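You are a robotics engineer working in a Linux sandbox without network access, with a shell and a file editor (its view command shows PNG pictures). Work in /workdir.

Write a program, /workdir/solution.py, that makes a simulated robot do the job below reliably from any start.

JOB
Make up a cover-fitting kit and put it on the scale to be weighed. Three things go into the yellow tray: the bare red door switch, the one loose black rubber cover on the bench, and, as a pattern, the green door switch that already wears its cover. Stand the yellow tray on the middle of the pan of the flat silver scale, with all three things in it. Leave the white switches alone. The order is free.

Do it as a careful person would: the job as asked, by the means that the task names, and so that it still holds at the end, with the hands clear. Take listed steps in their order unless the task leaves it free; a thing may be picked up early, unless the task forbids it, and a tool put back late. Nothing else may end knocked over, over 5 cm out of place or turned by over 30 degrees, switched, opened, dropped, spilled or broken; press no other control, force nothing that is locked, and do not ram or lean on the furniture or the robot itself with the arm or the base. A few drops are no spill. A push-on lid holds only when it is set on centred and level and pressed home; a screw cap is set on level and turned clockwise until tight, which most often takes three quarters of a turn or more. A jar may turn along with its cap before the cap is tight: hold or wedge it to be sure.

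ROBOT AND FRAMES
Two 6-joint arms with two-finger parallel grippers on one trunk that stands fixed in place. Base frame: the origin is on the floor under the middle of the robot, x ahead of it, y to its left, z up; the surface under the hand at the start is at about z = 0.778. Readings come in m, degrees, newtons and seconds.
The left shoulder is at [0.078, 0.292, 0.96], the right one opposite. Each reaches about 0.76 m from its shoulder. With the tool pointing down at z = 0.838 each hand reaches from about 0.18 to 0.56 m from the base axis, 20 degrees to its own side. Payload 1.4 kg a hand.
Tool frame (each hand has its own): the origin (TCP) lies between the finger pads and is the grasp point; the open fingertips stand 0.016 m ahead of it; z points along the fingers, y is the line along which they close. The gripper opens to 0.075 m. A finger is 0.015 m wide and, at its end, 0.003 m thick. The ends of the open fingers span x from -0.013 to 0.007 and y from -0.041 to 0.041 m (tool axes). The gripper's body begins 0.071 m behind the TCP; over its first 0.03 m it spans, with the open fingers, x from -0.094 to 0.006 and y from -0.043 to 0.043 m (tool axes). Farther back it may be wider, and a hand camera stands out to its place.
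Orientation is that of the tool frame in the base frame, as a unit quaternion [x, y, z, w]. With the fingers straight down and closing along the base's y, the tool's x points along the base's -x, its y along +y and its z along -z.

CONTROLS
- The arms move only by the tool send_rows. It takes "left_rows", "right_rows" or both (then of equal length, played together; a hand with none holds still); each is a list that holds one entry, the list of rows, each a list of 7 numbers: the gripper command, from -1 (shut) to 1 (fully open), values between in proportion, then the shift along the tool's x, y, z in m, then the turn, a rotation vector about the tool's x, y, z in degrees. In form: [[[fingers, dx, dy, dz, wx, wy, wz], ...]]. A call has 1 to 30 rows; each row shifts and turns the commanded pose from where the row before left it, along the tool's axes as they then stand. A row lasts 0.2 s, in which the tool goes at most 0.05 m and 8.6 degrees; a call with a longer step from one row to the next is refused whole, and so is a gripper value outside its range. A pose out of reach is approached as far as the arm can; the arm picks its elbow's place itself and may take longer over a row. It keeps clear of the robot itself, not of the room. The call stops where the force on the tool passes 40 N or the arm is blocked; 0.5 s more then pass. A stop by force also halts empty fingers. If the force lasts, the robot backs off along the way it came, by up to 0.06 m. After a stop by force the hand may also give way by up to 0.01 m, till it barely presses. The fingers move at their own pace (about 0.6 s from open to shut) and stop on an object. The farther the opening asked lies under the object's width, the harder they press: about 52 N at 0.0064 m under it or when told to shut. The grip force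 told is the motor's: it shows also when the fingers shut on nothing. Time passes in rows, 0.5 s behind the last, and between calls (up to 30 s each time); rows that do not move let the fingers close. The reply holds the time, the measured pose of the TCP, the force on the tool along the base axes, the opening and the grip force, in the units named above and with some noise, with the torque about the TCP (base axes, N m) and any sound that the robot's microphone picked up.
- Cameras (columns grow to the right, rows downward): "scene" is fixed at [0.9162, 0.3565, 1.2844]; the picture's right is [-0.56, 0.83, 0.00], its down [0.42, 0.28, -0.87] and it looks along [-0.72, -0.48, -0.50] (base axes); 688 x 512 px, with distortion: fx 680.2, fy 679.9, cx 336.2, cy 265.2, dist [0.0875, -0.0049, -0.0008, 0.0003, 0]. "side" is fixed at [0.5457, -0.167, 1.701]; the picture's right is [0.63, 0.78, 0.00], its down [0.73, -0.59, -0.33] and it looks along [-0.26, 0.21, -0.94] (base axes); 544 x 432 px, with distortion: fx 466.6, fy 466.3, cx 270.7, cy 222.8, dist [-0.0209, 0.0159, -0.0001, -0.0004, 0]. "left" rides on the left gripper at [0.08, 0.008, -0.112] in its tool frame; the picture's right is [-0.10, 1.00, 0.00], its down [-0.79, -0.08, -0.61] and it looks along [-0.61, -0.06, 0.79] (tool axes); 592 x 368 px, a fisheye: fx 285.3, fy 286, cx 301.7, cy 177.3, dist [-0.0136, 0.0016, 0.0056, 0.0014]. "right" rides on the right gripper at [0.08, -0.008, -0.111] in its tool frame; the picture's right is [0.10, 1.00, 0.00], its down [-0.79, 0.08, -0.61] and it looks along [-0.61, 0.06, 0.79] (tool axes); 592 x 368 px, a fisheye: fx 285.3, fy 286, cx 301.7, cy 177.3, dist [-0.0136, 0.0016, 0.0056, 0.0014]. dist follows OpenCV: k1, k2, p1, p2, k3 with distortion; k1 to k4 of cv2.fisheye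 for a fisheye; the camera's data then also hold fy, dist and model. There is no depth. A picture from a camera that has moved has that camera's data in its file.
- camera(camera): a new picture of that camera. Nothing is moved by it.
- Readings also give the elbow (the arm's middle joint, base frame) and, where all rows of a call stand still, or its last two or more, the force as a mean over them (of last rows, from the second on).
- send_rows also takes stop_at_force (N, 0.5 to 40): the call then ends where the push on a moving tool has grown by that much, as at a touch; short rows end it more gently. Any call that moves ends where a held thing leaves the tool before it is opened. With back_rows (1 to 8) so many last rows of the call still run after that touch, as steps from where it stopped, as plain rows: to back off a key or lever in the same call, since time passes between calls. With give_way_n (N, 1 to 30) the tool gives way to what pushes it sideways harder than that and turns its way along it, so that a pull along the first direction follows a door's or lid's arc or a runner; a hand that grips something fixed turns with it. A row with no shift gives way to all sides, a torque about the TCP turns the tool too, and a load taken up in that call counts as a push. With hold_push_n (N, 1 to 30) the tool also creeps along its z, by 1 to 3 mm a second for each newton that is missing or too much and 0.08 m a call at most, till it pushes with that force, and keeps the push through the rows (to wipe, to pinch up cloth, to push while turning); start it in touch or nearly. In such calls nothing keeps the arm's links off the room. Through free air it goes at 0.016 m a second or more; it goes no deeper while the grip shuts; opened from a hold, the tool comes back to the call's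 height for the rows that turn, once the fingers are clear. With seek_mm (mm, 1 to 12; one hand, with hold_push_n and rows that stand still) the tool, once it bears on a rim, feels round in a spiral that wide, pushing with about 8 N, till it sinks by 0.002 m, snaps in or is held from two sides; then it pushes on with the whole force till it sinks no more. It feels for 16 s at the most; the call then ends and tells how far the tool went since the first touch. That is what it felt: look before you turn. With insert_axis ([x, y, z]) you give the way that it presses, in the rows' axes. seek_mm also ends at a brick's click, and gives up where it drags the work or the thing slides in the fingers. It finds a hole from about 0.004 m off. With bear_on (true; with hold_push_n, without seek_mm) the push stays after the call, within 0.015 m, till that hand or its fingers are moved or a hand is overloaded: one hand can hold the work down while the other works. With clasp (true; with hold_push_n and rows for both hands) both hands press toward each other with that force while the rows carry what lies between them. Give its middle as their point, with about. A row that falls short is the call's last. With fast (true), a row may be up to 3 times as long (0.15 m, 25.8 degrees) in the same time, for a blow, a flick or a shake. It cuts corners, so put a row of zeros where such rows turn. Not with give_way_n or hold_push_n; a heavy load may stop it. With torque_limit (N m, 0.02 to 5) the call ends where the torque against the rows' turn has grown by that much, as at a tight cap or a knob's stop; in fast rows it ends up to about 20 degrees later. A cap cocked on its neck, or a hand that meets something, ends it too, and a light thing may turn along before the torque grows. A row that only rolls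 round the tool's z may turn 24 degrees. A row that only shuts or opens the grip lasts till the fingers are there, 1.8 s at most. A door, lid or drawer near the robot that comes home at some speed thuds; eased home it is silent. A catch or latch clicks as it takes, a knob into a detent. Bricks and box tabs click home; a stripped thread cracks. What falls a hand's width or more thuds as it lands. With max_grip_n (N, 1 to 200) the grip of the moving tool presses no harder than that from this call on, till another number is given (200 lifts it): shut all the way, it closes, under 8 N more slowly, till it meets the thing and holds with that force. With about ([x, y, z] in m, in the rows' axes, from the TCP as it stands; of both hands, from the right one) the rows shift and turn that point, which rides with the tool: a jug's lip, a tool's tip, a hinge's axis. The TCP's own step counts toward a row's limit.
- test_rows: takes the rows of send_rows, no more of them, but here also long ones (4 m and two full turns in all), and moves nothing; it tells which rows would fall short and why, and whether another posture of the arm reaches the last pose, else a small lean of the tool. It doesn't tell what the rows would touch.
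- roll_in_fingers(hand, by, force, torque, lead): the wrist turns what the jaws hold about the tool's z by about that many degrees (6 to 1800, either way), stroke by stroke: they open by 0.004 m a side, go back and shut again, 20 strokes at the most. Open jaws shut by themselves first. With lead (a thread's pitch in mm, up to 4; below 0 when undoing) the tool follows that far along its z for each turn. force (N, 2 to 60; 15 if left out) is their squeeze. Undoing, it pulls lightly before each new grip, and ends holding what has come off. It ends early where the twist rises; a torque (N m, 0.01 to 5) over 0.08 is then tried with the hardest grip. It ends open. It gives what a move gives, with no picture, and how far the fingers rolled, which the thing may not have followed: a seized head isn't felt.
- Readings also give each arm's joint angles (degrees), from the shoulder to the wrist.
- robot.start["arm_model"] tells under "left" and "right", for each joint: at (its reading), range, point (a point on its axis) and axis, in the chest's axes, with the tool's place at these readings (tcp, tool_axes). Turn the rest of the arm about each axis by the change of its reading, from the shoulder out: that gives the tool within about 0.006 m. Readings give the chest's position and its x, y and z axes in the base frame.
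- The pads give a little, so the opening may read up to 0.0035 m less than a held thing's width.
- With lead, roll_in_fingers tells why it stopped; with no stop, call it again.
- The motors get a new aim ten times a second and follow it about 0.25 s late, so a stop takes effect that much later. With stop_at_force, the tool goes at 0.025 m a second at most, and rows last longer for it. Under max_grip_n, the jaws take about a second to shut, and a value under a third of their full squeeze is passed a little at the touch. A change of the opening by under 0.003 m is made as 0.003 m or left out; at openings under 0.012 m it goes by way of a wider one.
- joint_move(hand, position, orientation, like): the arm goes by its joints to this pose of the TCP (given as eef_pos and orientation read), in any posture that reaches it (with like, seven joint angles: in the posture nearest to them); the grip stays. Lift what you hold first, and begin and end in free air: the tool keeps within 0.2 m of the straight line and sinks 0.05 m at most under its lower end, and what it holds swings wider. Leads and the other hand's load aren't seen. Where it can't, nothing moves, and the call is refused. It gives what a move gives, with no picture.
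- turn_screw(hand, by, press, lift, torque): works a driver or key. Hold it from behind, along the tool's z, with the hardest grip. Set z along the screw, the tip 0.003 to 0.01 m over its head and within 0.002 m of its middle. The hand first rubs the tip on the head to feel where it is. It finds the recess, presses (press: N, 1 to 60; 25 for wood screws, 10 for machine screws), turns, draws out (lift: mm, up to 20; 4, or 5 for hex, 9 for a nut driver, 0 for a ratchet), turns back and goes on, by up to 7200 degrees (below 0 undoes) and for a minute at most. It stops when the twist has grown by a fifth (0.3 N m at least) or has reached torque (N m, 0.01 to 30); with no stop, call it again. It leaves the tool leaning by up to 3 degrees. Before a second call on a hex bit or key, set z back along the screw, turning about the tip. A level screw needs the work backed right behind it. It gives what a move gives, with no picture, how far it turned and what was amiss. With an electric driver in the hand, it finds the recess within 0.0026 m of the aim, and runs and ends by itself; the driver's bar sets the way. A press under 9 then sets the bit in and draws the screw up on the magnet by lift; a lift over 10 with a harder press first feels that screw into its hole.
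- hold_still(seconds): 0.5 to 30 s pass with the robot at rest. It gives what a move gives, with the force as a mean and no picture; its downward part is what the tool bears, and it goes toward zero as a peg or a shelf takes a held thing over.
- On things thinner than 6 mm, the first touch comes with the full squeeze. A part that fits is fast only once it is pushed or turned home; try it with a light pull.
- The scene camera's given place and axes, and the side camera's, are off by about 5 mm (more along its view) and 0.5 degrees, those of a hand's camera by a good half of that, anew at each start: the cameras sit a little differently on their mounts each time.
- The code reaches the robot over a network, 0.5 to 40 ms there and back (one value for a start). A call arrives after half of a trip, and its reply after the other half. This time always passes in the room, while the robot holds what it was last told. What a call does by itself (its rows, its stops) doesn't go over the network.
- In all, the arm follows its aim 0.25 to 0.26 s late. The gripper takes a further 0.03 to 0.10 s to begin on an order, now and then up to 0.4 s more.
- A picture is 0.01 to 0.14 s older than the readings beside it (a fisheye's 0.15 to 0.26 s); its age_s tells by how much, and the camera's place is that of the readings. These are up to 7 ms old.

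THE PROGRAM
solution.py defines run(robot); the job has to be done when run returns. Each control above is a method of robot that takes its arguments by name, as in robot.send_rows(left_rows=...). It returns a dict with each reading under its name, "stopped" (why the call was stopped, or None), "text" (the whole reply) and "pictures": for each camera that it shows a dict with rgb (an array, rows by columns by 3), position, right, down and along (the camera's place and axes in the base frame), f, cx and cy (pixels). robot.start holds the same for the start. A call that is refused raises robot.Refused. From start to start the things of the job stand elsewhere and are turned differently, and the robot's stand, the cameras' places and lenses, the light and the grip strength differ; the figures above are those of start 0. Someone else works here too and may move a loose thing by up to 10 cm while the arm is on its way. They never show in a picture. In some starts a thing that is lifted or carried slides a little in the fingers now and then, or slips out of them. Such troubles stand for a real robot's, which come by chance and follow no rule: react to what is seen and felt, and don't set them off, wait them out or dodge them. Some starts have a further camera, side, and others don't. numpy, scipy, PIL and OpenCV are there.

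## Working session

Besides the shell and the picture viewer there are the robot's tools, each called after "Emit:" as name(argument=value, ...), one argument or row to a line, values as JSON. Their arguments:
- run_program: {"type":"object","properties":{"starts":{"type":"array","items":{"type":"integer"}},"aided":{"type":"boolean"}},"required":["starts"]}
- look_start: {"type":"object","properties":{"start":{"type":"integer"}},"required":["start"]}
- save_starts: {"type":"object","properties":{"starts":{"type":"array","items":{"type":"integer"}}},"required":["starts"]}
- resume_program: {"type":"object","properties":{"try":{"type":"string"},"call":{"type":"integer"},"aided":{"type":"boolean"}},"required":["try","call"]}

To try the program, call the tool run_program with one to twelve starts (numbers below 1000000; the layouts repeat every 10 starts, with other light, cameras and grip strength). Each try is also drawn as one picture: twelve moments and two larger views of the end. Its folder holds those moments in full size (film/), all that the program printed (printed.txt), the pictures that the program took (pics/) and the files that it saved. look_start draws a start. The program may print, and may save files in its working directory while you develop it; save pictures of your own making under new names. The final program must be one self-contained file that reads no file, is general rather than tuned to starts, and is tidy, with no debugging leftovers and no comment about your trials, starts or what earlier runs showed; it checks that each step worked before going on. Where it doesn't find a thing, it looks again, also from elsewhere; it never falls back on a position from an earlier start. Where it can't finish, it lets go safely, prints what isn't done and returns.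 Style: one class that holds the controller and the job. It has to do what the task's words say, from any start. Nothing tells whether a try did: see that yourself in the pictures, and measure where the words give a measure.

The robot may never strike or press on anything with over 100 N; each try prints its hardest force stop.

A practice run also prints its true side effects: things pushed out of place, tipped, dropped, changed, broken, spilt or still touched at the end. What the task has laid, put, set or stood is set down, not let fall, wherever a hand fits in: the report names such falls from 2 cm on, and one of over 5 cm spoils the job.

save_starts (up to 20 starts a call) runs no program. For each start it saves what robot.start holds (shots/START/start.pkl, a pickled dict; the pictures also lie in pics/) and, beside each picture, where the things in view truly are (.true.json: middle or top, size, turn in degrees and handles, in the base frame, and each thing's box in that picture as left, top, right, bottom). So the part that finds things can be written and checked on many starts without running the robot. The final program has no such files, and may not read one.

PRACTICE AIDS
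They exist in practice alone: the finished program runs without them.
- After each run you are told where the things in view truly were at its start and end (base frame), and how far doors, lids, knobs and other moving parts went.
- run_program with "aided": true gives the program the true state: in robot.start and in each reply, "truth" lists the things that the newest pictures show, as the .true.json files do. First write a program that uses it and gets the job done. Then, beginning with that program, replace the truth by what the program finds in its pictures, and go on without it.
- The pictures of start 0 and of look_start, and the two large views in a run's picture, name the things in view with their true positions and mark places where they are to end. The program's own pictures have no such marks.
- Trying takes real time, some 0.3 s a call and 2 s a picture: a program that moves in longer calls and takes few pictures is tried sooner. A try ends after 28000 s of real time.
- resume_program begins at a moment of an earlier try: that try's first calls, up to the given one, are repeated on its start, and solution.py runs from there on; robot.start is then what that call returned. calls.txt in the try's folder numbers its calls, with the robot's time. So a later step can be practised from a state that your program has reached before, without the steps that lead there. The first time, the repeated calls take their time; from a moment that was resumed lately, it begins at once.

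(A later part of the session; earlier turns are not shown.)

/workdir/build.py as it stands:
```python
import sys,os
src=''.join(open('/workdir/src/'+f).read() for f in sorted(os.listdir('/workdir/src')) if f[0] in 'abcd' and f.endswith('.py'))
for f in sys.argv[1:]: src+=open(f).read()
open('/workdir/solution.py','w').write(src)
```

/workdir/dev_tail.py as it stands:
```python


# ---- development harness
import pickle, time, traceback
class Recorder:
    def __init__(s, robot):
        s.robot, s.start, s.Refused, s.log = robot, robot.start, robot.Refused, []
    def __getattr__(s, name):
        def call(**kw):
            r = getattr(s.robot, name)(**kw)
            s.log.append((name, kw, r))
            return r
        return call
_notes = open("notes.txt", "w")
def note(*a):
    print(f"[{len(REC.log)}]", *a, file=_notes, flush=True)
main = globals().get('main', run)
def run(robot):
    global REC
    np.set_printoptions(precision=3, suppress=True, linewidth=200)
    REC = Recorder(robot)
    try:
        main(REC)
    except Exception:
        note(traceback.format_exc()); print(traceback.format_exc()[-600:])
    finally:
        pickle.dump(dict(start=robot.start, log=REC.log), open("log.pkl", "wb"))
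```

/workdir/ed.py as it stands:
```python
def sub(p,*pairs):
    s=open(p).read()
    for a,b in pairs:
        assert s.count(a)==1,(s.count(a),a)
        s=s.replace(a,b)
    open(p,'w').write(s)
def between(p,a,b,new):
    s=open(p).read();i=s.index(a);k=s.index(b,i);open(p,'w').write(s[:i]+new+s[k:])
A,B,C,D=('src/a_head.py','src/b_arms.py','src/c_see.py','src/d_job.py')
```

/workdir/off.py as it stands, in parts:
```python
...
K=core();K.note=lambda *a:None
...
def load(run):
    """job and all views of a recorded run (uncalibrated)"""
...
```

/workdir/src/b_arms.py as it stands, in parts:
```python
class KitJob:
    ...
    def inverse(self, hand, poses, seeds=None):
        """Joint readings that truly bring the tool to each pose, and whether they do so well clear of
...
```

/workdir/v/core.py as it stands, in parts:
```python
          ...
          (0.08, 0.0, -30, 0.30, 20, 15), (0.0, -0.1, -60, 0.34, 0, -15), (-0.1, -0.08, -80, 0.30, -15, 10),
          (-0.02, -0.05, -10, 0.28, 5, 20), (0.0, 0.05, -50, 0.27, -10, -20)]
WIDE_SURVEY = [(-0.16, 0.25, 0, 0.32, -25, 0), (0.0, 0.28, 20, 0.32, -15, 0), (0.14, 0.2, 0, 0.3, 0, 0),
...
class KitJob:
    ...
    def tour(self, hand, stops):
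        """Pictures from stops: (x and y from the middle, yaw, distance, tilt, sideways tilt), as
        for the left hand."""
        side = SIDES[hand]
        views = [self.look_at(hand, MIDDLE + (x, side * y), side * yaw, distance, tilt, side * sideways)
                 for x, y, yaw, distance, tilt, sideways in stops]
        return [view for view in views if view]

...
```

```bash
cd /workdir && cat t14.py t8.py off.py nt.sh q.py tt.py; ls runs; ls runs/008_start8
```

```text
from off import *
j,V,D=load('008_start8');j.use=j.rise=lambda *a:None;out=[]
def go(h,P,*a,**k):
    an=np.degrees(j.inverse(h,P)[0][0]);C=P@j.arms[h].mount;out.append(f'{np.degrees(np.arcsin(P[2,0])):.0f}/z{C[2,3]-.778:.2f}/e{an[2]:.0f}/p{an[3]:.0f}')
j.go=go;j.photo=lambda h:1
for S in (K.SURVEY,K.WIDE_SURVEY):
    out.clear();j.tour('left',S);print(len(S),len(out),*out)
for xy in ((.448,-.14),(.498,-.14),(.448,-.09),(.448,-.19),(.49,.06)):
    xy=np.array(xy);hand="left" if xy[1] > 0 else "right";out.clear()
    radial = np.degrees(np.arctan2(*(xy - j.arms[hand].points[0, :2])[::-1]))
    [j.look_at(hand, xy + (a, 0), radial + s, d, t) for a,s,d,t in K.INSPECTION];print(xy,*out)
# planner check on the true layouts
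from off import *
from common import truth
def scene(s):
    st=pickle.load(open(f'shots/{s}/start.pkl','rb'));j=K.KitJob(types.SimpleNamespace(start=st));T=truth(s)
    g=lambda n:[t for t in T if t['name']==n]
    t=g('yellow rework tray')[0];j.tray=K.upright(*t['centre'][:2],.779,np.radians(t['yaw']))
    sc=np.array(g('parts scale')[0]['centre']);j.scale=K.upright(*sc[:2],.778,0)
    d=sc-[.43,-.14,.787]
    side=np.array([[0,0,-1],[-1,0,0],[0,1,0.]])
    j.things={'red switch':K.make_pose(np.array([.572,.046,.787])+d,side),'green switch':K.make_pose(np.array([.341,.086,.789])+d,side)}
    t=g('new rubber cover')[0];j.things['rubber cover']=K.upright(*t['centre'][:2],.7855,np.radians(t['yaw']))
    j.clutter=[np.array([.57,.155,0])+d,np.array([.615,.147,0])+d];return j
def d(P): return f'{P[:3,3]} tilt {K.lean(P):.0f} yaw {np.degrees(np.arctan2(-P[0,1],P[1,1])):.0f}'
if __name__=='__main__':
  ims=[]
  for s in map(int,sys.argv[1:]):
    im=np.full((330,400,3),255,np.uint8);ims.append(im)
    j=scene(s);t=time.time();g=j.plan_tray(list(K.SIDES));print(s,'tray',g and (g.hand,d(g.pose),round(g.cost,1)),round(time.time()-t,1));j.set_tray(g.goal)
    for n in K.MODELS:
        t=time.time();g=j.plan_fetch(n,list(K.SIDES))
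        if g is None: print('  ',n,None,len(j.grasps(n,list(K.SIDES))));continue
        held=np.linalg.inv(g.pose)@j.things[n];P,c=j.placing(n,g,held);j.things[n]=P@held
        print('  ',n[:5],g.hand[0],d(g.pose),g.width,round(g.cost,1),'->',d(P),round(c,1),(np.linalg.inv(j.tray)@j.things[n])[:2,3],round(time.time()-t,1))
        px=lambda X:np.int32((K.transform(np.linalg.inv(j.tray),X))[:,:2]*2000+(200,165))
        cv2.rectangle(im,(30,45),(370,285),(0,0,0));col={'r':(255,0,0),'g':(0,150,0)}[n[0]] if n[1]!='u' else (0,0,0)
        for c,p in K.MODELS[n].parts: cv2.fillConvexPoly(im,cv2.convexHull(px(K.transform(j.things[n],p))),col)
        H=K.transform(P,K.hand_points(g.width+.012))
        for p,z in zip(px(H),H[:,2]):
            if z<.84: cv2.circle(im,tuple(p),2 if z<.82 else 1,col,-1)
  from common import sheet
  sheet(ims,5,'v/a.png')
import sys,time,pickle,types,os
import numpy as np,cv2
np.set_printoptions(precision=3,suppress=True,linewidth=200)
def core():
    src=''.join(open('/workdir/src/'+f).read() for f in sorted(os.listdir('/workdir/src')) if f[0] in 'abcd' and f.endswith('.py'))
    m=types.ModuleType('core');open('/workdir/v/core.py','w').write(src);exec(compile(src,'/workdir/v/core.py','exec'),m.__dict__);return m
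K=core();K.note=lambda *a:None
def job(run):
    D=pickle.load(open(f'/workdir/runs/{run}/log.pkl','rb'))
    j=K.KitJob(types.SimpleNamespace(start=D['start']));return j,D
def view(j,l):
    j.reading=l['last'];h=l['cam']
    v=types.SimpleNamespace(hand=h,picture=l['pic'],angles=j.joints(h),read=j.read_pose(h),opening=l['last'][h+'_opening'],error=np.eye(4),truth=l.get('truth'),tag=l.get('tag'))
    return j.develop(v)
NAMES={'green switch':'green master switch','red switch':'red master switch','rubber cover':'new rubber cover'}
def tr(v,name):
    for t in v.truth or []:
        if t['name']==name: return t
def load(run):
    """job and all views of a recorded run (uncalibrated)"""
    import glob
    D=pickle.load(open(sorted(glob.glob(f'/workdir/runs/{run}*/log.pkl'))[-1] if '_' not in run else f'/workdir/runs/{run}/log.pkl','rb'))
    j=K.KitJob(types.SimpleNamespace(start=D['start']));V=[];last=D['start']
    for k,(n,kw,r) in enumerate(D['log']):
        if n=='camera':
            if kw['camera'] in K.SIDES:
                j.reading=last;h=kw['camera']
                V.append(types.SimpleNamespace(hand=h,picture=r['pictures'][h],angles=j.joints(h),read=j.read_pose(h),opening=last[h+'_opening'],error=np.eye(4),truth=r.get('truth'),call=k+1))
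        else: last=r
    return j,V,D
def calib(run,n=None):
    j,V,D=load(run);f=f'/workdir/v/c_{run}.pkl'
    if os.path.exists(f):
        j.arms,j.bench,E=pickle.load(open(f,'rb'))
        for v,e in zip(V,E):v.error=e
    else:
        j.calibrate([j.develop(v) for v in V[:n]]);pickle.dump((j.arms,j.bench,[v.error for v in V[:n]]),open(f,'wb'))
    return j,[j.develop(v) for v in V],D
def crop(j,v,place,model=None,pose=None,size=200,pitch=.0004):
    o=v.camera[:3,3];d=np.linalg.norm(place-o);al=(place-o)/d;ri=np.cross(v.camera[:3,1],al);ri/=np.linalg.norm(ri);ax=np.array([ri,np.cross(al,ri),al])
    off=(np.indices((size,size))[::-1].transpose(1,2,0)-(size-1)/2)*pitch
    im=cv2.remap(v.picture['rgb'],K.project(v.picture,v.camera,place+off@ax[:2]).astype(np.float32),None,cv2.INTER_CUBIC)
    if pose is not None:
        for c,p in model.parts:
            l=(K.transform(pose,p)-o)@ax.T;px=np.int32(16*(d/pitch*l[:,:2]/l[:,2:]+(size-1)/2))
            cv2.polylines(im,[cv2.convexHull(px)],True,{'black':(255,255,0),None:(255,0,255)}.get(c,(0,255,255)),1,cv2.LINE_AA,4)
    return im
def best_views(j,V,place,n):
    return sorted(V,key=lambda v:-j.close_up(v,place,()).worth)[:n]
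#!/bin/bash
# compact notes of a run
f=$(ls -d /workdir/runs/$1* | tail -1)
sed -e 's/array(//g; s/np.float64(\([^)]*\))/\1/g; s/\])/]/g; s/  */ /g; s/\([0-9]\.[0-9]\{4\}\)[0-9]*/\1/g' $f/notes.txt | cut -c1-${2:-260}
import sys,pickle,glob,numpy as np
np.set_printoptions(precision=3,suppress=True,linewidth=200)
D=pickle.load(open(sorted(glob.glob(f'/workdir/runs/{sys.argv[1]}*/log.pkl'))[-1],'rb'))
for a in sys.argv[2:]:
    lo,hi=(map(int,a.split('-')) if '-' in a else (int(a),int(a)))
    for k in range(lo,hi+1):
        n,kw,r=D['log'][k-1]
        if n=='camera': print(k,'camera',kw);continue
        h='left' if 'left_rows' in kw else 'right'
        rows=np.array(kw.get(h+'_rows',[[[0]*7]])[0])
        print(k,h,len(rows),'sum',rows[:,1:].sum(0).round(4),{x:y for x,y in kw.items() if 'rows' not in x},'t',r['time_s'],'pos',r[h+'_eef_pos'],'F',r[h+'_ft_force'],'open',r[h+'_opening'],r['stopped'])
import sys,pickle,glob,numpy as np
D=pickle.load(open(sorted(glob.glob(f'/workdir/runs/{sys.argv[1]}*/log.pkl'))[-1],'rb'))
name=sys.argv[2];last=None
for k,(n,kw,r) in enumerate(D['log']):
    for t in r.get('truth') or []:
        if name in t['name']:
            m=np.array(t.get('centre',t.get('top')))
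            if last is None or np.abs(m-last).max()>0.0012: print(k+1,n[:4],m,t.get('yaw'),t.get('tilt'),end=' | ');last=m
print()
002_start0
003_start0
003_start2
003_start3
003_start8
004_start8
005_start0
006_start0
006_start1
006_start2
007_start4
007_start5
007_start6
007_start7
008_start12
008_start3
008_start8
008_start9
calls.txt
film
film.png
log.pkl
notes.txt
pics
printed.txt
solution.py
```

```bash
cd /workdir && export OMP_NUM_THREADS=1 && cat > t15.py <<'E'
from off import *
for run in ('008_start8','008_start3','007_start5'):
  j,V,D=load(run);j.use=j.rise=lambda *a:None;out=[]
  def go(h,P,*a,**k):
    an=np.degrees(j.inverse(h,P)[0][0]);C=P@j.arms[h].mount;out.append(f'{np.degrees(np.arcsin(P[2,0])):.0f}/z{C[2,3]-.778:.2f}/e{an[2]:.0f}/p{an[3]:.0f}')
  j.go=go;j.photo=lambda h:1
  for h in K.SIDES:
    for s in K.SURVEY+[(-0.02,-0.02,-10,0.28,5,20),(-0.02,-0.05,-20,0.28,5,15),(-0.04,-0.03,-15,0.28,5,20),(-0.02,-0.03,-20,0.28,5,20)]:
        n=len(out);j.tour(h,[s])
        if len(out)==n: out.append('--')
    print(run,h,*out);out.clear()
E
python t15.py; python t8.py 0 1 2 3 4 5 6 7 8 9 | cut -c1-170
```

```text
008_start8 left -9/z0.32/e77/p78 -5/z0.22/e73/p77 -15/z0.21/e96/p41 -20/z0.21/e65/p59 -20/z0.24/e56/p72 -5/z0.26/e72/p67 -- -14/z0.20/e68/p70 -29/z0.17/e61/p74 -21/z0.19/e60/p68 -25/z0.19/e61/p75 -25/z0.19/e68/p68
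008_start8 right -9/z0.32/e77/p78 -5/z0.22/e73/p77 -15/z0.21/e97/p41 -20/z0.21/e65/p59 -20/z0.24/e56/p72 -5/z0.26/e72/p67 -- -14/z0.20/e68/p70 -29/z0.17/e62/p74 -21/z0.19/e60/p68 -25/z0.19/e62/p75 -25/z0.19/e68/p68
008_start3 left -9/z0.32/e78/p78 -5/z0.22/e73/p77 -15/z0.21/e97/p41 -20/z0.21/e65/p59 -20/z0.24/e56/p72 -5/z0.26/e72/p67 -- -14/z0.20/e68/p69 -29/z0.17/e62/p74 -21/z0.19/e60/p68 -25/z0.19/e62/p75 -25/z0.19/e68/p68
008_start3 right -9/z0.32/e78/p78 -5/z0.22/e73/p77 -15/z0.21/e97/p41 -20/z0.21/e65/p59 -20/z0.24/e56/p72 -5/z0.26/e72/p67 -- -14/z0.20/e68/p70 -29/z0.17/e62/p74 -21/z0.19/e60/p68 -25/z0.19/e62/p75 -25/z0.19/e68/p68
007_start5 left -9/z0.32/e77/p78 -5/z0.22/e72/p77 -15/z0.21/e97/p41 -20/z0.21/e65/p59 -20/z0.24/e56/p72 -5/z0.26/e72/p67 -- -14/z0.20/e68/p69 -29/z0.17/e61/p74 -21/z0.19/e60/p68 -25/z0.19/e61/p75 -25/z0.19/e68/p68
007_start5 right -9/z0.32/e78/p78 -5/z0.22/e73/p77 -15/z0.21/e97/p41 -20/z0.21/e65/p59 -20/z0.24/e56/p72 -5/z0.26/e72/p67 -- -14/z0.20/e68/p70 -29/z0.17/e62/p74 -21/z0.19/e60/p67 -25/z0.19/e62/p75 -25/z0.19/e68/p68
0 tray ('right', '[ 0.451 -0.008  0.814] tilt 10 yaw -2', np.float64(0.8)) 0.6
   red s r [0.555 0.046 0.794] tilt 40 yaw -0 0.045 4.1 -> [ 0.456 -0.175  0.82 ] tilt 40 yaw -45 1.9 [0.047 0.02 ] 2.6
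   green r [0.329 0.086 0.794] tilt 5 yaw -0 0.05 0.0 -> [ 0.416 -0.163  0.82 ] tilt 5 yaw -0 2.0 [ 0.022 -0.02 ] 3.2
   rubbe r [0.271 0.055 0.794] tilt 5 yaw 112 0.022 0.0 -> [ 0.45  -0.103  0.82 ] tilt 5 yaw -0 0.0 [-0.038  0.01 ] 1.5
1 tray ('right', '[0.463 0.014 0.813] tilt 20 yaw -1', np.float64(1.3)) 0.5
   red s r [ 0.557 -0.004  0.795] tilt 30 yaw -0 0.045 2.6 -> [ 0.454 -0.231  0.82 ] tilt 30 yaw -75 1.5 [-0.056 -0.01 ] 2.4
   green r [0.329 0.036 0.794] tilt 5 yaw -0 0.05 0.0 -> [ 0.416 -0.211  0.82 ] tilt 5 yaw -15 4.3 [-0.024  0.02 ] 5.3
   rubbe r [ 0.295 -0.049  0.794] tilt 5 yaw -4 0.022 0.0 -> [ 0.437 -0.159  0.82 ] tilt 5 yaw 75 0.0 [0.038 0.009] 1.6
2 tray ('right', '[ 0.486 -0.024  0.813] tilt 15 yaw -0', np.float64(1.3)) 0.5
   red s l [0.606 0.046 0.795] tilt 35 yaw -0 0.045 3.5 -> [ 0.498 -0.116  0.82 ] tilt 35 yaw -45 6.5 [-0.013  0.011] 2.1
   green r [0.377 0.086 0.795] tilt 15 yaw -0 0.05 0.3 -> [ 0.464 -0.118  0.821] tilt 15 yaw -0 2.3 [-0.022 -0.02 ] 1.6
   rubbe r [0.336 0.071 0.794] tilt 5 yaw 76 0.022 0.0 -> [ 0.498 -0.184  0.82 ] tilt 5 yaw 75 0.0 [0.045 0.   ] 1.8
3 tray ('right', '[ 0.46  -0.006  0.813] tilt 15 yaw 3', np.float64(1.0)) 0.5
   red s l [0.558 0.046 0.795] tilt 25 yaw -0 0.045 1.7 -> [ 0.448 -0.091  0.82 ] tilt 35 yaw -90 4.0 [0.034 0.   ] 2.4
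   green r [0.329 0.086 0.794] tilt 5 yaw -0 0.05 0.0 -> [ 0.448 -0.198  0.82 ] tilt 5 yaw 90 5.2 [-0.045  0.   ] 3.5
   rubbe r [0.262 0.012 0.794] tilt 5 yaw 100 0.022 0.0 -> [ 0.468 -0.151  0.823] tilt 15 yaw 30 5.5 [-0.007 -0.028] 1.5
4 tray ('right', '[0.431 0.022 0.814] tilt 10 yaw -0', np.float64(0.9)) 0.6
   red s r [0.555 0.046 0.794] tilt 40 yaw -0 0.045 4.1 -> [ 0.456 -0.105  0.82 ] tilt 40 yaw 45 1.9 [ 0.047 -0.02 ] 2.4
   green r [0.333 0.085 0.794] tilt 5 yaw 168 0.05 1.5 -> [ 0.418 -0.11   0.82 ] tilt 5 yaw 0 2.7 [0.028 0.037] 4.5
   rubbe r [ 0.315 -0.003  0.794] tilt 5 yaw 39 0.022 0.0 -> [ 0.443 -0.165  0.82 ] tilt 5 yaw -45 0.0 [-0.03 -0.  ] 2.4
5 tray ('left', '[0.436 0.194 0.813] tilt 15 yaw -0', np.float64(1.0)) 0.6
   red s l [0.559 0.096 0.795] tilt 20 yaw -0 0.045 1.0 -> [ 0.448 -0.036  0.821] tilt 20 yaw -90 2.5 [-0.041  0.   ] 1.1
   green r [0.327 0.136 0.795] tilt 15 yaw -0 0.05 0.7 -> [ 0.448 -0.136  0.821] tilt 15 yaw -90 5.3 [ 0.06 -0.  ] 4.2
   rubbe r [0.301 0.019 0.794] tilt 5 yaw 85 0.05 1.5 -> [ 0.448 -0.1    0.82 ] tilt 5 yaw 90 0.0 [0.007 0.   ] 1.4
6 tray ('right', '[0.398 0.066 0.814] tilt 5 yaw -71', np.float64(0.6)) 0.6
   red s l [0.558 0.046 0.795] tilt 25 yaw -0 0.045 1.7 -> [ 0.448 -0.085  0.821] tilt 25 yaw -90 4.3 [-0.041  0.   ] 2.3
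   green r [0.329 0.086 0.794] tilt 5 yaw -0 0.05 0.0 -> [ 0.448 -0.142  0.82 ] tilt 5 yaw -90 5.4 [0.015 0.   ] 4.4
   rubbe r [0.29  0.157 0.795] tilt 15 yaw 16 0.05 2.0 -> [ 0.448 -0.197  0.821] tilt 15 yaw 90 0.0 [0.051 0.   ] 1.5
7 tray ('right', '[ 0.432 -0.006  0.814] tilt 10 yaw -14', np.float64(0.9)) 0.6
   red s l [0.558 0.046 0.795] tilt 25 yaw -0 0.045 1.7 -> [ 0.448 -0.091  0.82 ] tilt 35 yaw -90 4.0 [-0.034  0.   ] 2.4
   green r [0.329 0.086 0.794] tilt 5 yaw -0 0.05 0.0 -> [ 0.448 -0.198  0.82 ] tilt 5 yaw 90 5.2 [0.045 0.   ] 3.7
   rubbe r [ 0.234 -0.078  0.795] tilt 20 yaw 56 0.022 0.7 -> [ 0.471 -0.151  0.824] tilt 30 yaw 45 4.6 [0.008 0.026] 1.6
8 tray ('right', '[ 0.437 -0.024  0.814] tilt 10 yaw -0', np.float64(0.7)) 0.6
   red s l [0.558 0.046 0.795] tilt 25 yaw -0 0.045 1.7 -> [ 0.448 -0.091  0.82 ] tilt 35 yaw -90 4.0 [-0.034  0.   ] 2.5
   green r [0.329 0.086 0.794] tilt 5 yaw -0 0.05 0.0 -> [ 0.448 -0.198  0.82 ] tilt 5 yaw 90 5.2 [0.045 0.   ] 3.7
   rubbe r [0.278 0.1   0.794] tilt 5 yaw 62 0.022 0.0 -> [ 0.468 -0.151  0.823] tilt 15 yaw 30 5.5 [0.007 0.028] 1.6
9 tray ('right', '[ 0.478 -0.008  0.813] tilt 20 yaw 2', np.float64(1.4)) 0.5
   red s l [0.606 0.046 0.795] tilt 35 yaw -0 0.045 3.5 -> [ 0.498 -0.116  0.82 ] tilt 35 yaw -45 6.5 [ 0.013 -0.011] 2.2
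   green r [0.377 0.086 0.795] tilt 15 yaw -0 0.05 0.3 -> [ 0.464 -0.118  0.821] tilt 15 yaw -0 2.3 [0.022 0.02 ] 1.6
   rubbe r [ 0.292 -0.058  0.794] tilt 5 yaw 86 0.022 0.0 -> [ 0.489 -0.184  0.82 ] tilt 5 yaw 90 0.0 [-0.045  0.009] 1.4
```

```bash
cd /workdir && python - <<'E'
from ed import *
sub(A,("(-0.02, -0.05, -10, 0.28, 5, 20)","(-0.02, -0.03, -20, 0.28, 5, 20)"))
E
python build.py dev_tail.py
```

```text
(no output)
```

Emit:
run_program(
  starts=[8,13,21,34,45,56],
  aided=true,
)

```text
start 8: the program ran to its end; ended at 279 s after 174 calls; force stops 0; side effects: none; picture: runs/009_start8/film.png
truly, at the start (base frame, m): red master switch middle [0.572, 0.046, 0.788], turned -90.0 degrees; yellow rework tray middle [0.44, 0.06, 0.8], turned -90.0 degrees; new rubber cover middle [0.281, 0.106, 0.786], turned 62.0 degrees; green master switch middle [0.341, 0.086, 0.789], turned -90.0 degrees; parts scale pan top [0.448, -0.14, 0.796], turned -90.0 degrees; cover's boot middle [0.275, 0.094, 0.796], slid to 0.0 (shut 0.0, open 0.004); rubber cover middle [0.324, 0.086, 0.789], turned -90.0 degrees; parts scale tare button middle [0.344, -0.195, 0.797], slid to -0.0 (shut 0.0, open 0.002); parts scale middle [0.43, -0.14, 0.787], turned -90.0 degrees; rubber cover middle [0.564, 0.151, 0.791], turned -90.0 degrees; switch plunger middle [0.552, 0.06, 0.789], slid to 0.0 (shut 0.0, open 0.001); covered door switch middle [0.581, 0.151, 0.791], turned -90.0 degrees; rubber cover middle [0.609, 0.143, 0.791], turned -90.0 degrees; covered door switch middle [0.626, 0.143, 0.791], turned -90.0 degrees; bare door switch middle [0.599, 0.358, 0.788], turned -33.0 degrees; bare door switch middle [0.555, 0.431, 0.798], turned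 -52.0 degrees
truly, at the end (base frame, m): red master switch middle [0.444, -0.094, 0.808], turned -179.0 degrees; yellow rework tray middle [0.445, -0.137, 0.818], turned -91.0 degrees; new rubber cover middle [0.423, -0.184, 0.808], turned 60.0 degrees; green master switch middle [0.48, -0.159, 0.811], turned -91.0 degrees; parts scale pan top [0.448, -0.14, 0.796], turned -90.0 degrees; parts scale tare button middle [0.344, -0.195, 0.797], slid to -0.0 (shut 0.0, open 0.002); cover's boot middle [0.416, -0.196, 0.818], slid to 0.0 (shut 0.0, open 0.004); cover's boot middle [0.453, -0.145, 0.811], slid to 0.0 (shut 0.0, open 0.004); rubber cover middle [0.463, -0.159, 0.811], turned -91.0 degrees; parts scale middle [0.43, -0.14, 0.787], turned -90.0 degrees; switch plunger middle [0.457, -0.074, 0.809], slid to 0.0 (shut 0.0, open 0.001); bare door switch middle [0.555, 0.431, 0.798], turned -52.0 degrees; bare door switch middle [0.575, 0.448, 0.788], turned 169.0 degrees; switch plunger middle [0.599, 0.417, 0.81], slid to 0.0 (shut 0.0, open 0.008); bare door switch middle [0.599, 0.358, 0.788], turned -33.0 degrees; bare door switch middle [0.598, 0.399, 0.805], turned -63.0 degrees
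truly, parts that move: cover's boot slides from 0 (shut) to 4 (open) mm: 0 at the start, 0 to 0 on the way, 0 at the end; parts scale tare button slides from 0 (shut) to 2 (open) mm: -0 at the start, -0 to -0 on the way, -0 at the end; switch plunger slides from 0 (shut) to 1 (open) mm: 0 at the start, 0 to 0 on the way, 0 at the end; tester's power switch turns from 0 (shut) to 90 (open) degrees: 90 at the start, 90 to 90 on the way, 90 at the end; switch plunger slides from 0 (shut) to 8 (open) mm: 0.1 at the start, 0 to 0.1 on the way, 0 at the end; tester's air valve turns from 0 (shut) to 90 (open) degrees: 90 at the start, 90 to 90 on the way, 90 at the end; count reset button slides from 0 (shut) to 4 (open) mm: -0 at the start, -0 to -0 on the way, -0 at the end; start button slides from 0 (shut) to 4 (open) mm: -0 at the start, -0 to -0 on the way, -0 at the end
The tray stands on the middle of the pan with all three things in it.

start 13: the program ran to its end; ended at 349 s after 237 calls; force stops 0; side effects: none; picture: runs/009_start13/film.png
truly, at the start (base frame, m): red master switch middle [0.572, 0.046, 0.788], turned -90.0 degrees; yellow rework tray middle [0.46, 0.078, 0.802], turned 93.0 degrees; new rubber cover middle [0.261, 0.019, 0.786], turned 100.0 degrees; green master switch middle [0.341, 0.086, 0.789], turned -90.0 degrees; parts scale pan top [0.448, -0.14, 0.796], turned -90.0 degrees; cover's boot middle [0.314, 0.1, 0.789], slid to 0.0 (shut 0.0, open 0.004); rubber cover middle [0.324, 0.086, 0.789], turned -90.0 degrees; cover's boot middle [0.263, 0.005, 0.796], slid to 0.0 (shut 0.0, open 0.004); parts scale tare button middle [0.344, -0.195, 0.797], slid to -0.0 (shut 0.0, open 0.002); parts scale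 middle [0.43, -0.14, 0.787], turned -90.0 degrees; switch plunger middle [0.552, 0.06, 0.789], slid to 0.0 (shut 0.0, open 0.001); rubber cover middle [0.564, 0.151, 0.791], turned -90.0 degrees; covered door switch middle [0.581, 0.151, 0.791], turned -90.0 degrees; cover's boot middle [0.599, 0.157, 0.791], slid to 0.0 (shut 0.0, open 0.004); rubber cover middle [0.609, 0.143, 0.791], turned -90.0 degrees; covered door switch middle [0.626, 0.143, 0.791], turned -90.0 degrees
truly, at the end (base frame, m): red master switch middle [0.442, -0.095, 0.808], turned -177.0 degrees; yellow rework tray middle [0.445, -0.136, 0.818], turned 90.0 degrees; new rubber cover middle [0.418, -0.151, 0.808], turned 0.0 degrees; green master switch middle [0.479, -0.16, 0.811], turned -91.0 degrees; parts scale pan top [0.448, -0.14, 0.796], turned -90.0 degrees; cover's boot middle [0.404, -0.152, 0.818], slid to 0.0 (shut 0.0, open 0.004); parts scale tare button middle [0.344, -0.195, 0.797], slid to -0.0 (shut 0.0, open 0.002); cover's boot middle [0.452, -0.145, 0.811], slid to 0.0 (shut 0.0, open 0.004); rubber cover middle [0.462, -0.159, 0.811], turned -91.0 degrees; parts scale middle [0.43, -0.14, 0.787], turned -90.0 degrees; switch plunger middle [0.455, -0.075, 0.809], slid to 0.0 (shut 0.0, open 0.001); bare door switch middle [0.554, 0.432, 0.798], turned -52.0 degrees; bare door switch middle [0.575, 0.449, 0.788], turned 169.0 degrees; switch plunger middle [0.599, 0.417, 0.81], slid to 0.0 (shut 0.0, open 0.008); switch plunger middle [0.599, 0.381, 0.797], slid to 0.0 (shut 0.0, open 0.008); bare door switch middle [0.599, 0.358, 0.788], turned -33.0 degrees
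truly, parts that move: cover's boot slides from 0 (shut) to 4 (open) mm: 0 at the start, 0 to 0 on the way, 0 at the end; parts scale tare button slides from 0 (shut) to 2 (open) mm: -0 at the start, -0 to -0 on the way, -0 at the end; switch plunger slides from 0 (shut) to 1 (open) mm: 0 at the start, 0 to 0 on the way, 0 at the end; switch plunger slides from 0 (shut) to 8 (open) mm: 0 at the start, 0 to 0.1 on the way, 0 at the end; tester's air valve turns from 0 (shut) to 90 (open) degrees: 90 at the start, 90 to 90 on the way, 90 at the end; count reset button slides from 0 (shut) to 4 (open) mm: -0 at the start, -0 to -0 on the way, -0 at the end; start button slides from 0 (shut) to 4 (open) mm: -0 at the start, -0 to -0 on the way, -0 at the end; tester's power switch turns from 0 (shut) to 90 (open) degrees: 90 at the start, 90 to 90 on the way, 90 at the end
Setback with the tray: the right hand was stopped: stopped in row 3 (right hand): the held thing left the tool; the commanded pose is now the measured one.
The tray stands on the middle of the pan with all three things in it.

start 21: the program ran to its end; ended at 315 s after 206 calls; force stops 0; side effects: none; picture: runs/009_start21/film.png
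truly, at the start (base frame, m): red master switch middle [0.572, -0.004, 0.788], turned -90.0 degrees; yellow rework tray middle [0.469, 0.097, 0.802], turned 89.0 degrees; new rubber cover middle [0.302, -0.049, 0.786], turned -4.0 degrees; green master switch middle [0.341, 0.036, 0.789], turned -90.0 degrees; parts scale pan top [0.448, -0.19, 0.796], turned -90.0 degrees; cover's boot middle [0.288, -0.048, 0.796], slid to 0.0 (shut 0.0, open 0.004); rubber cover middle [0.324, 0.036, 0.789], turned -90.0 degrees; parts scale tare button middle [0.344, -0.245, 0.797], slid to -0.0 (shut 0.0, open 0.002); parts scale middle [0.43, -0.19, 0.787], turned -90.0 degrees; rubber cover middle [0.564, 0.101, 0.791], turned -90.0 degrees; switch plunger middle [0.552, 0.01, 0.789], slid to 0.0 (shut 0.0, open 0.001); covered door switch middle [0.581, 0.101, 0.791], turned -90.0 degrees; cover's boot middle [0.599, 0.107, 0.791], slid to 0.0 (shut 0.0, open 0.004); rubber cover middle [0.609, 0.093, 0.791], turned -90.0 degrees; covered door switch middle [0.626, 0.093, 0.791], turned -90.0 degrees
truly, at the end (base frame, m): red master switch middle [0.428, -0.132, 0.808], turned 18.0 degrees; yellow rework tray middle [0.443, -0.188, 0.818], turned 92.0 degrees; new rubber cover middle [0.436, -0.235, 0.808], turned -87.0 degrees; green master switch middle [0.443, -0.188, 0.811], turned -178.0 degrees; parts scale pan top [0.448, -0.19, 0.796], turned -90.0 degrees; parts scale tare button middle [0.344, -0.245, 0.797], slid to -0.0 (shut 0.0, open 0.002); cover's boot middle [0.435, -0.221, 0.818], slid to 0.0 (shut 0.0, open 0.004); switch plunger middle [0.421, -0.155, 0.809], slid to 0.0 (shut 0.0, open 0.001); rubber cover middle [0.443, -0.171, 0.811], turned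 -178.0 degrees; parts scale middle [0.43, -0.19, 0.787], turned -90.0 degrees; cover's boot middle [0.456, -0.161, 0.811], slid to 0.0 (shut 0.0, open 0.004); bare door switch middle [0.554, 0.382, 0.798], turned -52.0 degrees; bare door switch middle [0.575, 0.399, 0.788], turned 169.0 degrees; bare door switch middle [0.587, 0.433, 0.788], turned 75.0 degrees; switch plunger middle [0.599, 0.367, 0.81], slid to 0.0 (shut 0.0, open 0.008); bare door switch middle [0.598, 0.349, 0.805], turned -63.0 degrees
truly, parts that move: cover's boot slides from 0 (shut) to 4 (open) mm: 0 at the start, 0 to 0 on the way, 0 at the end; parts scale tare button slides from 0 (shut) to 2 (open) mm: -0 at the start, -0 to -0 on the way, -0 at the end; switch plunger slides from 0 (shut) to 1 (open) mm: 0 at the start, 0 to 0 on the way, 0 at the end; switch plunger slides from 0 (shut) to 8 (open) mm: 0 at the start, 0 to 0.1 on the way, 0 at the end; tester's air valve turns from 0 (shut) to 90 (open) degrees: 90 at the start, 90 to 90 on the way, 90 at the end; count reset button slides from 0 (shut) to 4 (open) mm: -0 at the start, -0 to -0 on the way, -0 at the end; start button slides from 0 (shut) to 4 (open) mm: -0 at the start, -0 to -0 on the way, -0 at the end
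The tray stands on the middle of the pan with all three things in it.

start 34: the program ran to its end; ended at 268 s after 172 calls; force stops 0; side effects: none; picture: runs/009_start34/film.png
truly, at the start (base frame, m): red master switch middle [0.572, 0.046, 0.788], turned -90.0 degrees; yellow rework tray middle [0.434, 0.106, 0.8], turned 90.0 degrees; new rubber cover middle [0.321, 0.001, 0.786], turned 39.0 degrees; green master switch middle [0.341, 0.086, 0.789], turned -90.0 degrees; parts scale pan top [0.448, -0.14, 0.796], turned -90.0 degrees; cover's boot middle [0.314, 0.1, 0.789], slid to 0.0 (shut 0.0, open 0.004); rubber cover middle [0.324, 0.086, 0.789], turned -90.0 degrees; cover's boot middle [0.31, -0.008, 0.796], slid to 0.0 (shut 0.0, open 0.004); parts scale tare button middle [0.344, -0.195, 0.797], slid to -0.0 (shut 0.0, open 0.002); parts scale middle [0.43, -0.14, 0.787], turned -90.0 degrees; cover's boot middle [0.554, 0.165, 0.791], slid to 0.0 (shut 0.0, open 0.004); rubber cover middle [0.564, 0.151, 0.791], turned -90.0 degrees; switch plunger middle [0.552, 0.06, 0.789], slid to 0.0 (shut 0.0, open 0.001); covered door switch middle [0.581, 0.151, 0.791], turned -90.0 degrees; cover's boot middle [0.599, 0.157, 0.791], slid to 0.0 (shut 0.0, open 0.004); rubber cover middle [0.609, 0.143, 0.791], turned -90.0 degrees
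truly, at the end (base frame, m): red master switch middle [0.437, -0.097, 0.808], turned -180.0 degrees; yellow rework tray middle [0.442, -0.14, 0.818], turned 90.0 degrees; new rubber cover middle [0.454, -0.144, 0.808], turned 60.0 degrees; green master switch middle [0.419, -0.171, 0.809], turned -68.0 degrees; parts scale pan top [0.448, -0.14, 0.796], turned -90.0 degrees; rubber cover middle [0.403, -0.177, 0.812], turned -68.0 degrees; parts scale tare button middle [0.344, -0.195, 0.797], slid to -0.0 (shut 0.0, open 0.002); cover's boot middle [0.447, -0.156, 0.818], slid to 0.0 (shut 0.0, open 0.004); parts scale middle [0.43, -0.14, 0.787], turned -90.0 degrees; switch plunger middle [0.451, -0.078, 0.809], slid to 0.0 (shut 0.0, open 0.001); cover's boot middle [0.554, 0.165, 0.791], slid to 0.0 (shut 0.0, open 0.004); rubber cover middle [0.564, 0.151, 0.791], turned -90.0 degrees; covered door switch middle [0.581, 0.151, 0.791], turned -90.0 degrees; cover's boot middle [0.599, 0.157, 0.791], slid to 0.0 (shut 0.0, open 0.004)
truly, parts that move: cover's boot slides from 0 (shut) to 4 (open) mm: 0 at the start, 0 to 0 on the way, 0 at the end; parts scale tare button slides from 0 (shut) to 2 (open) mm: -0 at the start, -0 to -0 on the way, -0 at the end; switch plunger slides from 0 (shut) to 1 (open) mm: 0 at the start, 0 to 0 on the way, 0 at the end; switch plunger slides from 0 (shut) to 8 (open) mm: 0.1 at the start, 0 to 0.1 on the way, 0.1 at the end; tester's air valve turns from 0 (shut) to 90 (open) degrees: 90 at the start, 90 to 90 on the way, 90 at the end; count reset button slides from 0 (shut) to 4 (open) mm: -0 at the start, -0 to -0 on the way, -0 at the end; start button slides from 0 (shut) to 4 (open) mm: -0 at the start, -0 to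 -0 on the way, -0 at the end; tester's power switch turns from 0 (shut) to 90 (open) degrees: 90 at the start, 90 to 90 on the way, 90 at the end
The tray stands on the middle of the pan with all three things in it.

start 45: the program ran to its end; ended at 264 s after 169 calls; force stops 0; side effects: none; picture: runs/009_start45/film.png
truly, at the start (base frame, m): red master switch middle [0.572, 0.096, 0.788], turned -90.0 degrees; yellow rework tray middle [0.44, 0.11, 0.8], turned -90.0 degrees; new rubber cover middle [0.301, 0.022, 0.786], turned 175.0 degrees; green master switch middle [0.341, 0.136, 0.789], turned -90.0 degrees; parts scale pan top [0.448, -0.09, 0.796], turned -90.0 degrees; cover's boot middle [0.314, 0.15, 0.789], slid to 0.0 (shut 0.0, open 0.004); rubber cover middle [0.324, 0.136, 0.789], turned -90.0 degrees; parts scale tare button middle [0.344, -0.145, 0.797], slid to -0.0 (shut 0.0, open 0.002); cover's boot middle [0.315, 0.021, 0.796], slid to 0.0 (shut 0.0, open 0.004); parts scale middle [0.43, -0.09, 0.787], turned -90.0 degrees; cover's boot middle [0.554, 0.215, 0.791], slid to 0.0 (shut 0.0, open 0.004); switch plunger middle [0.552, 0.11, 0.789], slid to 0.0 (shut 0.0, open 0.001); rubber cover middle [0.564, 0.201, 0.791], turned -90.0 degrees; covered door switch middle [0.581, 0.201, 0.791], turned -90.0 degrees; rubber cover middle [0.609, 0.193, 0.791], turned -90.0 degrees; covered door switch middle [0.626, 0.193, 0.791], turned -90.0 degrees
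truly, at the end (base frame, m): red master switch middle [0.438, -0.051, 0.808], turned -177.0 degrees; yellow rework tray middle [0.442, -0.093, 0.818], turned -89.0 degrees; new rubber cover middle [0.415, -0.109, 0.808], turned -163.0 degrees; green master switch middle [0.477, -0.114, 0.811], turned -90.0 degrees; parts scale pan top [0.448, -0.09, 0.796], turned -90.0 degrees; parts scale tare button middle [0.344, -0.145, 0.797], slid to -0.0 (shut 0.0, open 0.002); cover's boot middle [0.428, -0.105, 0.818], slid to 0.0 (shut 0.0, open 0.004); rubber cover middle [0.46, -0.115, 0.811], turned -90.0 degrees; parts scale middle [0.43, -0.09, 0.787], turned -90.0 degrees; switch plunger middle [0.45, -0.031, 0.809], slid to 0.0 (shut 0.0, open 0.001); switch plunger middle [0.535, 0.487, 0.786], slid to 0.0001 (shut 0.0, open 0.008); bare door switch middle [0.554, 0.482, 0.798], turned -52.0 degrees; cover's boot middle [0.554, 0.215, 0.791], slid to 0.0 (shut 0.0, open 0.004); rubber cover middle [0.564, 0.201, 0.791], turned -90.0 degrees; bare door switch middle [0.599, 0.408, 0.788], turned -33.0 degrees; switch plunger middle [0.599, 0.431, 0.797], slid to 0.0 (shut 0.0, open 0.008)
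truly, parts that move: cover's boot slides from 0 (shut) to 4 (open) mm: 0 at the start, 0 to 0 on the way, 0 at the end; parts scale tare button slides from 0 (shut) to 2 (open) mm: -0 at the start, -0 to -0 on the way, -0 at the end; switch plunger slides from 0 (shut) to 1 (open) mm: 0 at the start, 0 to 0 on the way, 0 at the end; switch plunger slides from 0 (shut) to 8 (open) mm: 0.1 at the start, 0 to 0.1 on the way, 0 at the end; tester's air valve turns from 0 (shut) to 90 (open) degrees: 90 at the start, 90 to 90 on the way, 90 at the end; count reset button slides from 0 (shut) to 4 (open) mm: -0 at the start, -0 to -0 on the way, -0 at the end; start button slides from 0 (shut) to 4 (open) mm: -0 at the start, -0 to -0 on the way, -0 at the end
The tray stands on the middle of the pan with all three things in it.

start 56: the program ran to its end; ended at 282 s after 174 calls; force stops 0; side effects: none; picture: runs/009_start56/film.png
truly, at the start (base frame, m): red master switch middle [0.572, 0.046, 0.788], turned -90.0 degrees; yellow rework tray middle [0.454, 0.084, 0.802], turned -71.0 degrees; new rubber cover middle [0.295, 0.159, 0.786], turned 105.0 degrees; green master switch middle [0.341, 0.086, 0.789], turned -90.0 degrees; parts scale pan top [0.448, -0.14, 0.796], turned -90.0 degrees; cover's boot middle [0.299, 0.146, 0.796], slid to 0.0 (shut 0.0, open 0.004); cover's boot middle [0.314, 0.1, 0.789], slid to 0.0 (shut 0.0, open 0.004); rubber cover middle [0.324, 0.086, 0.789], turned -90.0 degrees; parts scale tare button middle [0.344, -0.195, 0.797], slid to -0.0 (shut 0.0, open 0.002); parts scale middle [0.43, -0.14, 0.787], turned -90.0 degrees; cover's boot middle [0.554, 0.165, 0.791], slid to 0.0 (shut 0.0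, open 0.004); rubber cover middle [0.564, 0.151, 0.791], turned -90.0 degrees; switch plunger middle [0.552, 0.06, 0.789], slid to 0.0 (shut 0.0, open 0.001); covered door switch middle [0.581, 0.151, 0.791], turned -90.0 degrees; cover's boot middle [0.599, 0.157, 0.791], slid to 0.0 (shut 0.0, open 0.004); rubber cover middle [0.609, 0.143, 0.791], turned -90.0 degrees
truly, at the end (base frame, m): red master switch middle [0.441, -0.095, 0.808], turned -180.0 degrees; yellow rework tray middle [0.444, -0.138, 0.818], turned -91.0 degrees; new rubber cover middle [0.417, -0.148, 0.808], turned 0.0 degrees; green master switch middle [0.477, -0.16, 0.811], turned -92.0 degrees; parts scale pan top [0.448, -0.14, 0.796], turned -90.0 degrees; parts scale tare button middle [0.344, -0.195, 0.797], slid to -0.0 (shut 0.0, open 0.002); cover's boot middle [0.403, -0.148, 0.818], slid to 0.0 (shut 0.0, open 0.004); rubber cover middle [0.46, -0.16, 0.811], turned -92.0 degrees; parts scale middle [0.43, -0.14, 0.787], turned -90.0 degrees; switch plunger middle [0.454, -0.076, 0.809], slid to 0.0 (shut 0.0, open 0.001); bare door switch middle [0.555, 0.431, 0.798], turned -52.0 degrees; switch plunger middle [0.565, 0.474, 0.789], slid to 0.0 (shut 0.0, open 0.008); bare door switch middle [0.575, 0.448, 0.788], turned 169.0 degrees; switch plunger middle [0.585, 0.426, 0.789], slid to 0.0 (shut 0.0, open 0.008); switch plunger middle [0.599, 0.417, 0.81], slid to 0.0 (shut 0.0, open 0.008); bare door switch middle [0.599, 0.358, 0.788], turned -33.0 degrees
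truly, parts that move: cover's boot slides from 0 (shut) to 4 (open) mm: 0 at the start, 0 to 0 on the way, 0 at the end; parts scale tare button slides from 0 (shut) to 2 (open) mm: -0 at the start, -0 to -0 on the way, -0 at the end; switch plunger slides from 0 (shut) to 1 (open) mm: 0 at the start, 0 to 0 on the way, 0 at the end; switch plunger slides from 0 (shut) to 8 (open) mm: 0 at the start, 0 to 0.1 on the way, 0 at the end; tester's air valve turns from 0 (shut) to 90 (open) degrees: 90 at the start, 90 to 90 on the way, 90 at the end; count reset button slides from 0 (shut) to 4 (open) mm: -0 at the start, -0 to -0 on the way, -0 at the end; start button slides from 0 (shut) to 4 (open) mm: -0 at the start, -0 to -0 on the way, -0 at the end
The tray stands on the middle of the pan with all three things in it.
```

```bash
cd /workdir && ./nt.sh 009_start13 190 | grep -v ' fit \|button' | head -50; echo; python tt.py 009_start13 yellow
```

```text
[34] calibration [0.466 0.079 0.775] [0, 1, 2, 3, 4, 5, 6, 7, 8, 9, 10, 11, 12, 13, 14, 15] 0.5940
[34] stock ('tray', ([0.47 , 0.08 , 0.779], 93, 0.5)) ('scale', ([ 0.438, -0.139, 0.778], 0, 0.0)) ('red switch', ([0.582, 0.049, 0.786], -90, 86.3)) ('green switch', ([0.349, 0.088, 0.787],
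[34] grasp tray right [ 0.47 -0.003 0.814] [ 0.264 0.007 -0.965] [-0.053 0.999 -0.007] 1.1
[37] moved 0.0018
[41] moved 0.0027
[45] left -0.0023 [-0.001 0. -0.002] [-5.4, -4.2, -0.5]
[46] shut 0.0023
[48] Setback with the tray: the right hand was stopped: stopped in row 3 (right hand): the held thing left the tool; the commanded pose is now the measured one.
[94] stock ('tray', ([0.473, 0.064, 0.779], 93, 0.2)) ('scale', ([ 0.437, -0.138, 0.778], 0, 0.0)) ('red switch', ([0.582, 0.049, 0.786], -90, 86.3)) ('green switch', ([0.349, 0.088, 0.787],
[94] grasp tray right [ 0.473 -0.02 0.813] [ 0.262 0.015 -0.965] [-0.056 0.998 0. ] 1.1
[97] moved 0.0010
[100] moved 0.0038
[104] left -0.0018 [-0.001 -0. -0.002] [-5.1, -2.2, 0.4]
[105] shut 0.0023
[108] in hand ([-0.001, 0. , 0.003], [ 0.201, -1.013, 0.046])
[113] in hand ([ 0.001, -0. , -0.005], [-0.174, -0.471, 0.507])
[116] in hand ([-0., -0., 0.], [-0.156, -0.009, -0.078])
[122] left 0.0034 [1.8, 0.7, 7.5]
[133] inspect [1.0, 1.0, 1.0, 1.0] [ 0.341 -0.164 1.01 ]
[133] stock ('tray', ([ 0.456, -0.136, 0.794], 90, 0.0)) ('scale', ([ 0.439, -0.141, 0.778], 0, 0.0)) ('red switch', ([0.582, 0.049, 0.786], -90, 86.3)) ('green switch', ([0.349, 0.088, 0.78
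[133] grasp red switch left [0.567 0.049 0.795] [ 0.5 0.002 -0.866] [-0.004 1. 0. ] 1.9
[140] moved 0.0010
[143] moved 0.0028
[148] left 0.0014 [ 0. -0. 0.001] [-5.9, 2.8, 1.0]
[149] shut 0.0439 16.8
[151] place [ 0.456 -0.08 0.82 ] [-0.001 -0.5 -0.866] [ 1. -0.003 0. ]
[154] tray moved 0.0026 0.0439
[160] left -0.0017 [-0.001 0.001 -0.002] [-2.1, 0.9, 0.8] 0.0439
[172] inspect [1.0, 1.0, 1.0, 1.0] [ 0.339 -0.163 1.01 ]
[172] stock ('tray', ([ 0.456, -0.136, 0.794], 90, 0.5)) ('scale', ([ 0.438, -0.141, 0.778], 0, 0.0)) ('red switch', ([ 0.453, -0.093, 0.806], -177, 86.3)) ('green switch', ([0.349, 0.088, 0
[172] grasp green switch right [0.336 0.088 0.795] [ 0.174 0.003 -0.985] [-0.016 1. -0. ] 0.1
[175] moved 0.0017
[177] moved 0.0017
[181] left 0.0010 [-0. -0.001 0.001] [-2.6, -0.2, 2.0]
[182] shut 0.0495 16.8
[184] place [ 0.476 -0.159 0.82 ] [ 0.174 -0.001 -0.985] [0.006 1. 0. ]
[186] tray moved 0.0015 0.0495
[193] left -0.0003 [-0. -0.001 -0. ] [0.2, 0.0, 2.0] 0.0495
[204] inspect [1.0, 1.0, 1.0, 1.0] [ 0.34 -0.164 1.011]
[204] stock ('tray', ([ 0.456, -0.135, 0.794], 90, 0.8)) ('scale', ([ 0.439, -0.141, 0.778], 0, 0.0)) ('red switch', ([ 0.453, -0.092, 0.806], -177, 86.3)) ('green switch', ([ 0.491, -0.159,
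[204] grasp rubber cover right [0.27 0.013 0.794] [-0.015 0.086 -0.996] [-0.985 -0.17 0. ] 0.0
[207] moved 0.0011
[209] moved 0.0017
[213] left 0.0008 [0. 0. 0.001] [-1.7, -3.8, 2.5]
[214] shut 0.0221 16.4
[216] place [ 0.422 -0.151 0.819] [ 0.087 0. -0.996] [-0.001 1. 0. ]
[219] tray moved 0.0023 0.022
[226] left -0.0005 [ 0. -0. -0.001] [0.0, 0.1, 1.8] 0.022
[237] inspect [1.0, 1.0, 1.0, 1.0] [ 0.341 -0.164 1.009]
[237] stock ('tray', ([ 0.455, -0.136, 0.795], 90, 1.1)) ('scale', ([ 0.438, -0.141, 0.778], 0, 0.0)) ('red switch', ([ 0.453, -0.093, 0.806], -177, 86.3)) ('green switch', ([ 0.49 , -0.159,

1 send [0.46  0.078 0.802] 93.0 1 | 47 send [0.453 0.075 0.815] 94.0 1 | 48 send [0.464 0.074 0.802] 91.0 1 | 56 send [0.463 0.072 0.802] 91.0 1 | 58 send [0.462 0.062 0.802] 93.0 1 | 106 send [0.458 0.059 0.826] 93.0 1 | 107 send [0.463 0.062 0.843] 93.0 1 | 109 send [0.465 0.064 0.855] 93.0 2 | 110 send [0.463 0.061 0.842] 93.0 1 | 111 send [ 0.444 -0.137  0.827] 90.0 1 | 112 send [ 0.443 -0.137  0.835] 90.0 2 | 114 send [ 0.439 -0.137  0.838] 90.0 0 | 115 send [ 0.443 -0.137  0.841] 89.0 1 | 117 send [ 0.449 -0.135  0.841] 89.0 2 | 118 send [ 0.444 -0.137  0.83 ] 89.0 1 | 119 send [ 0.443 -0.137  0.82 ] 89.0 0 | 123 send [ 0.445 -0.136  0.818] 90.0 0 | 
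```

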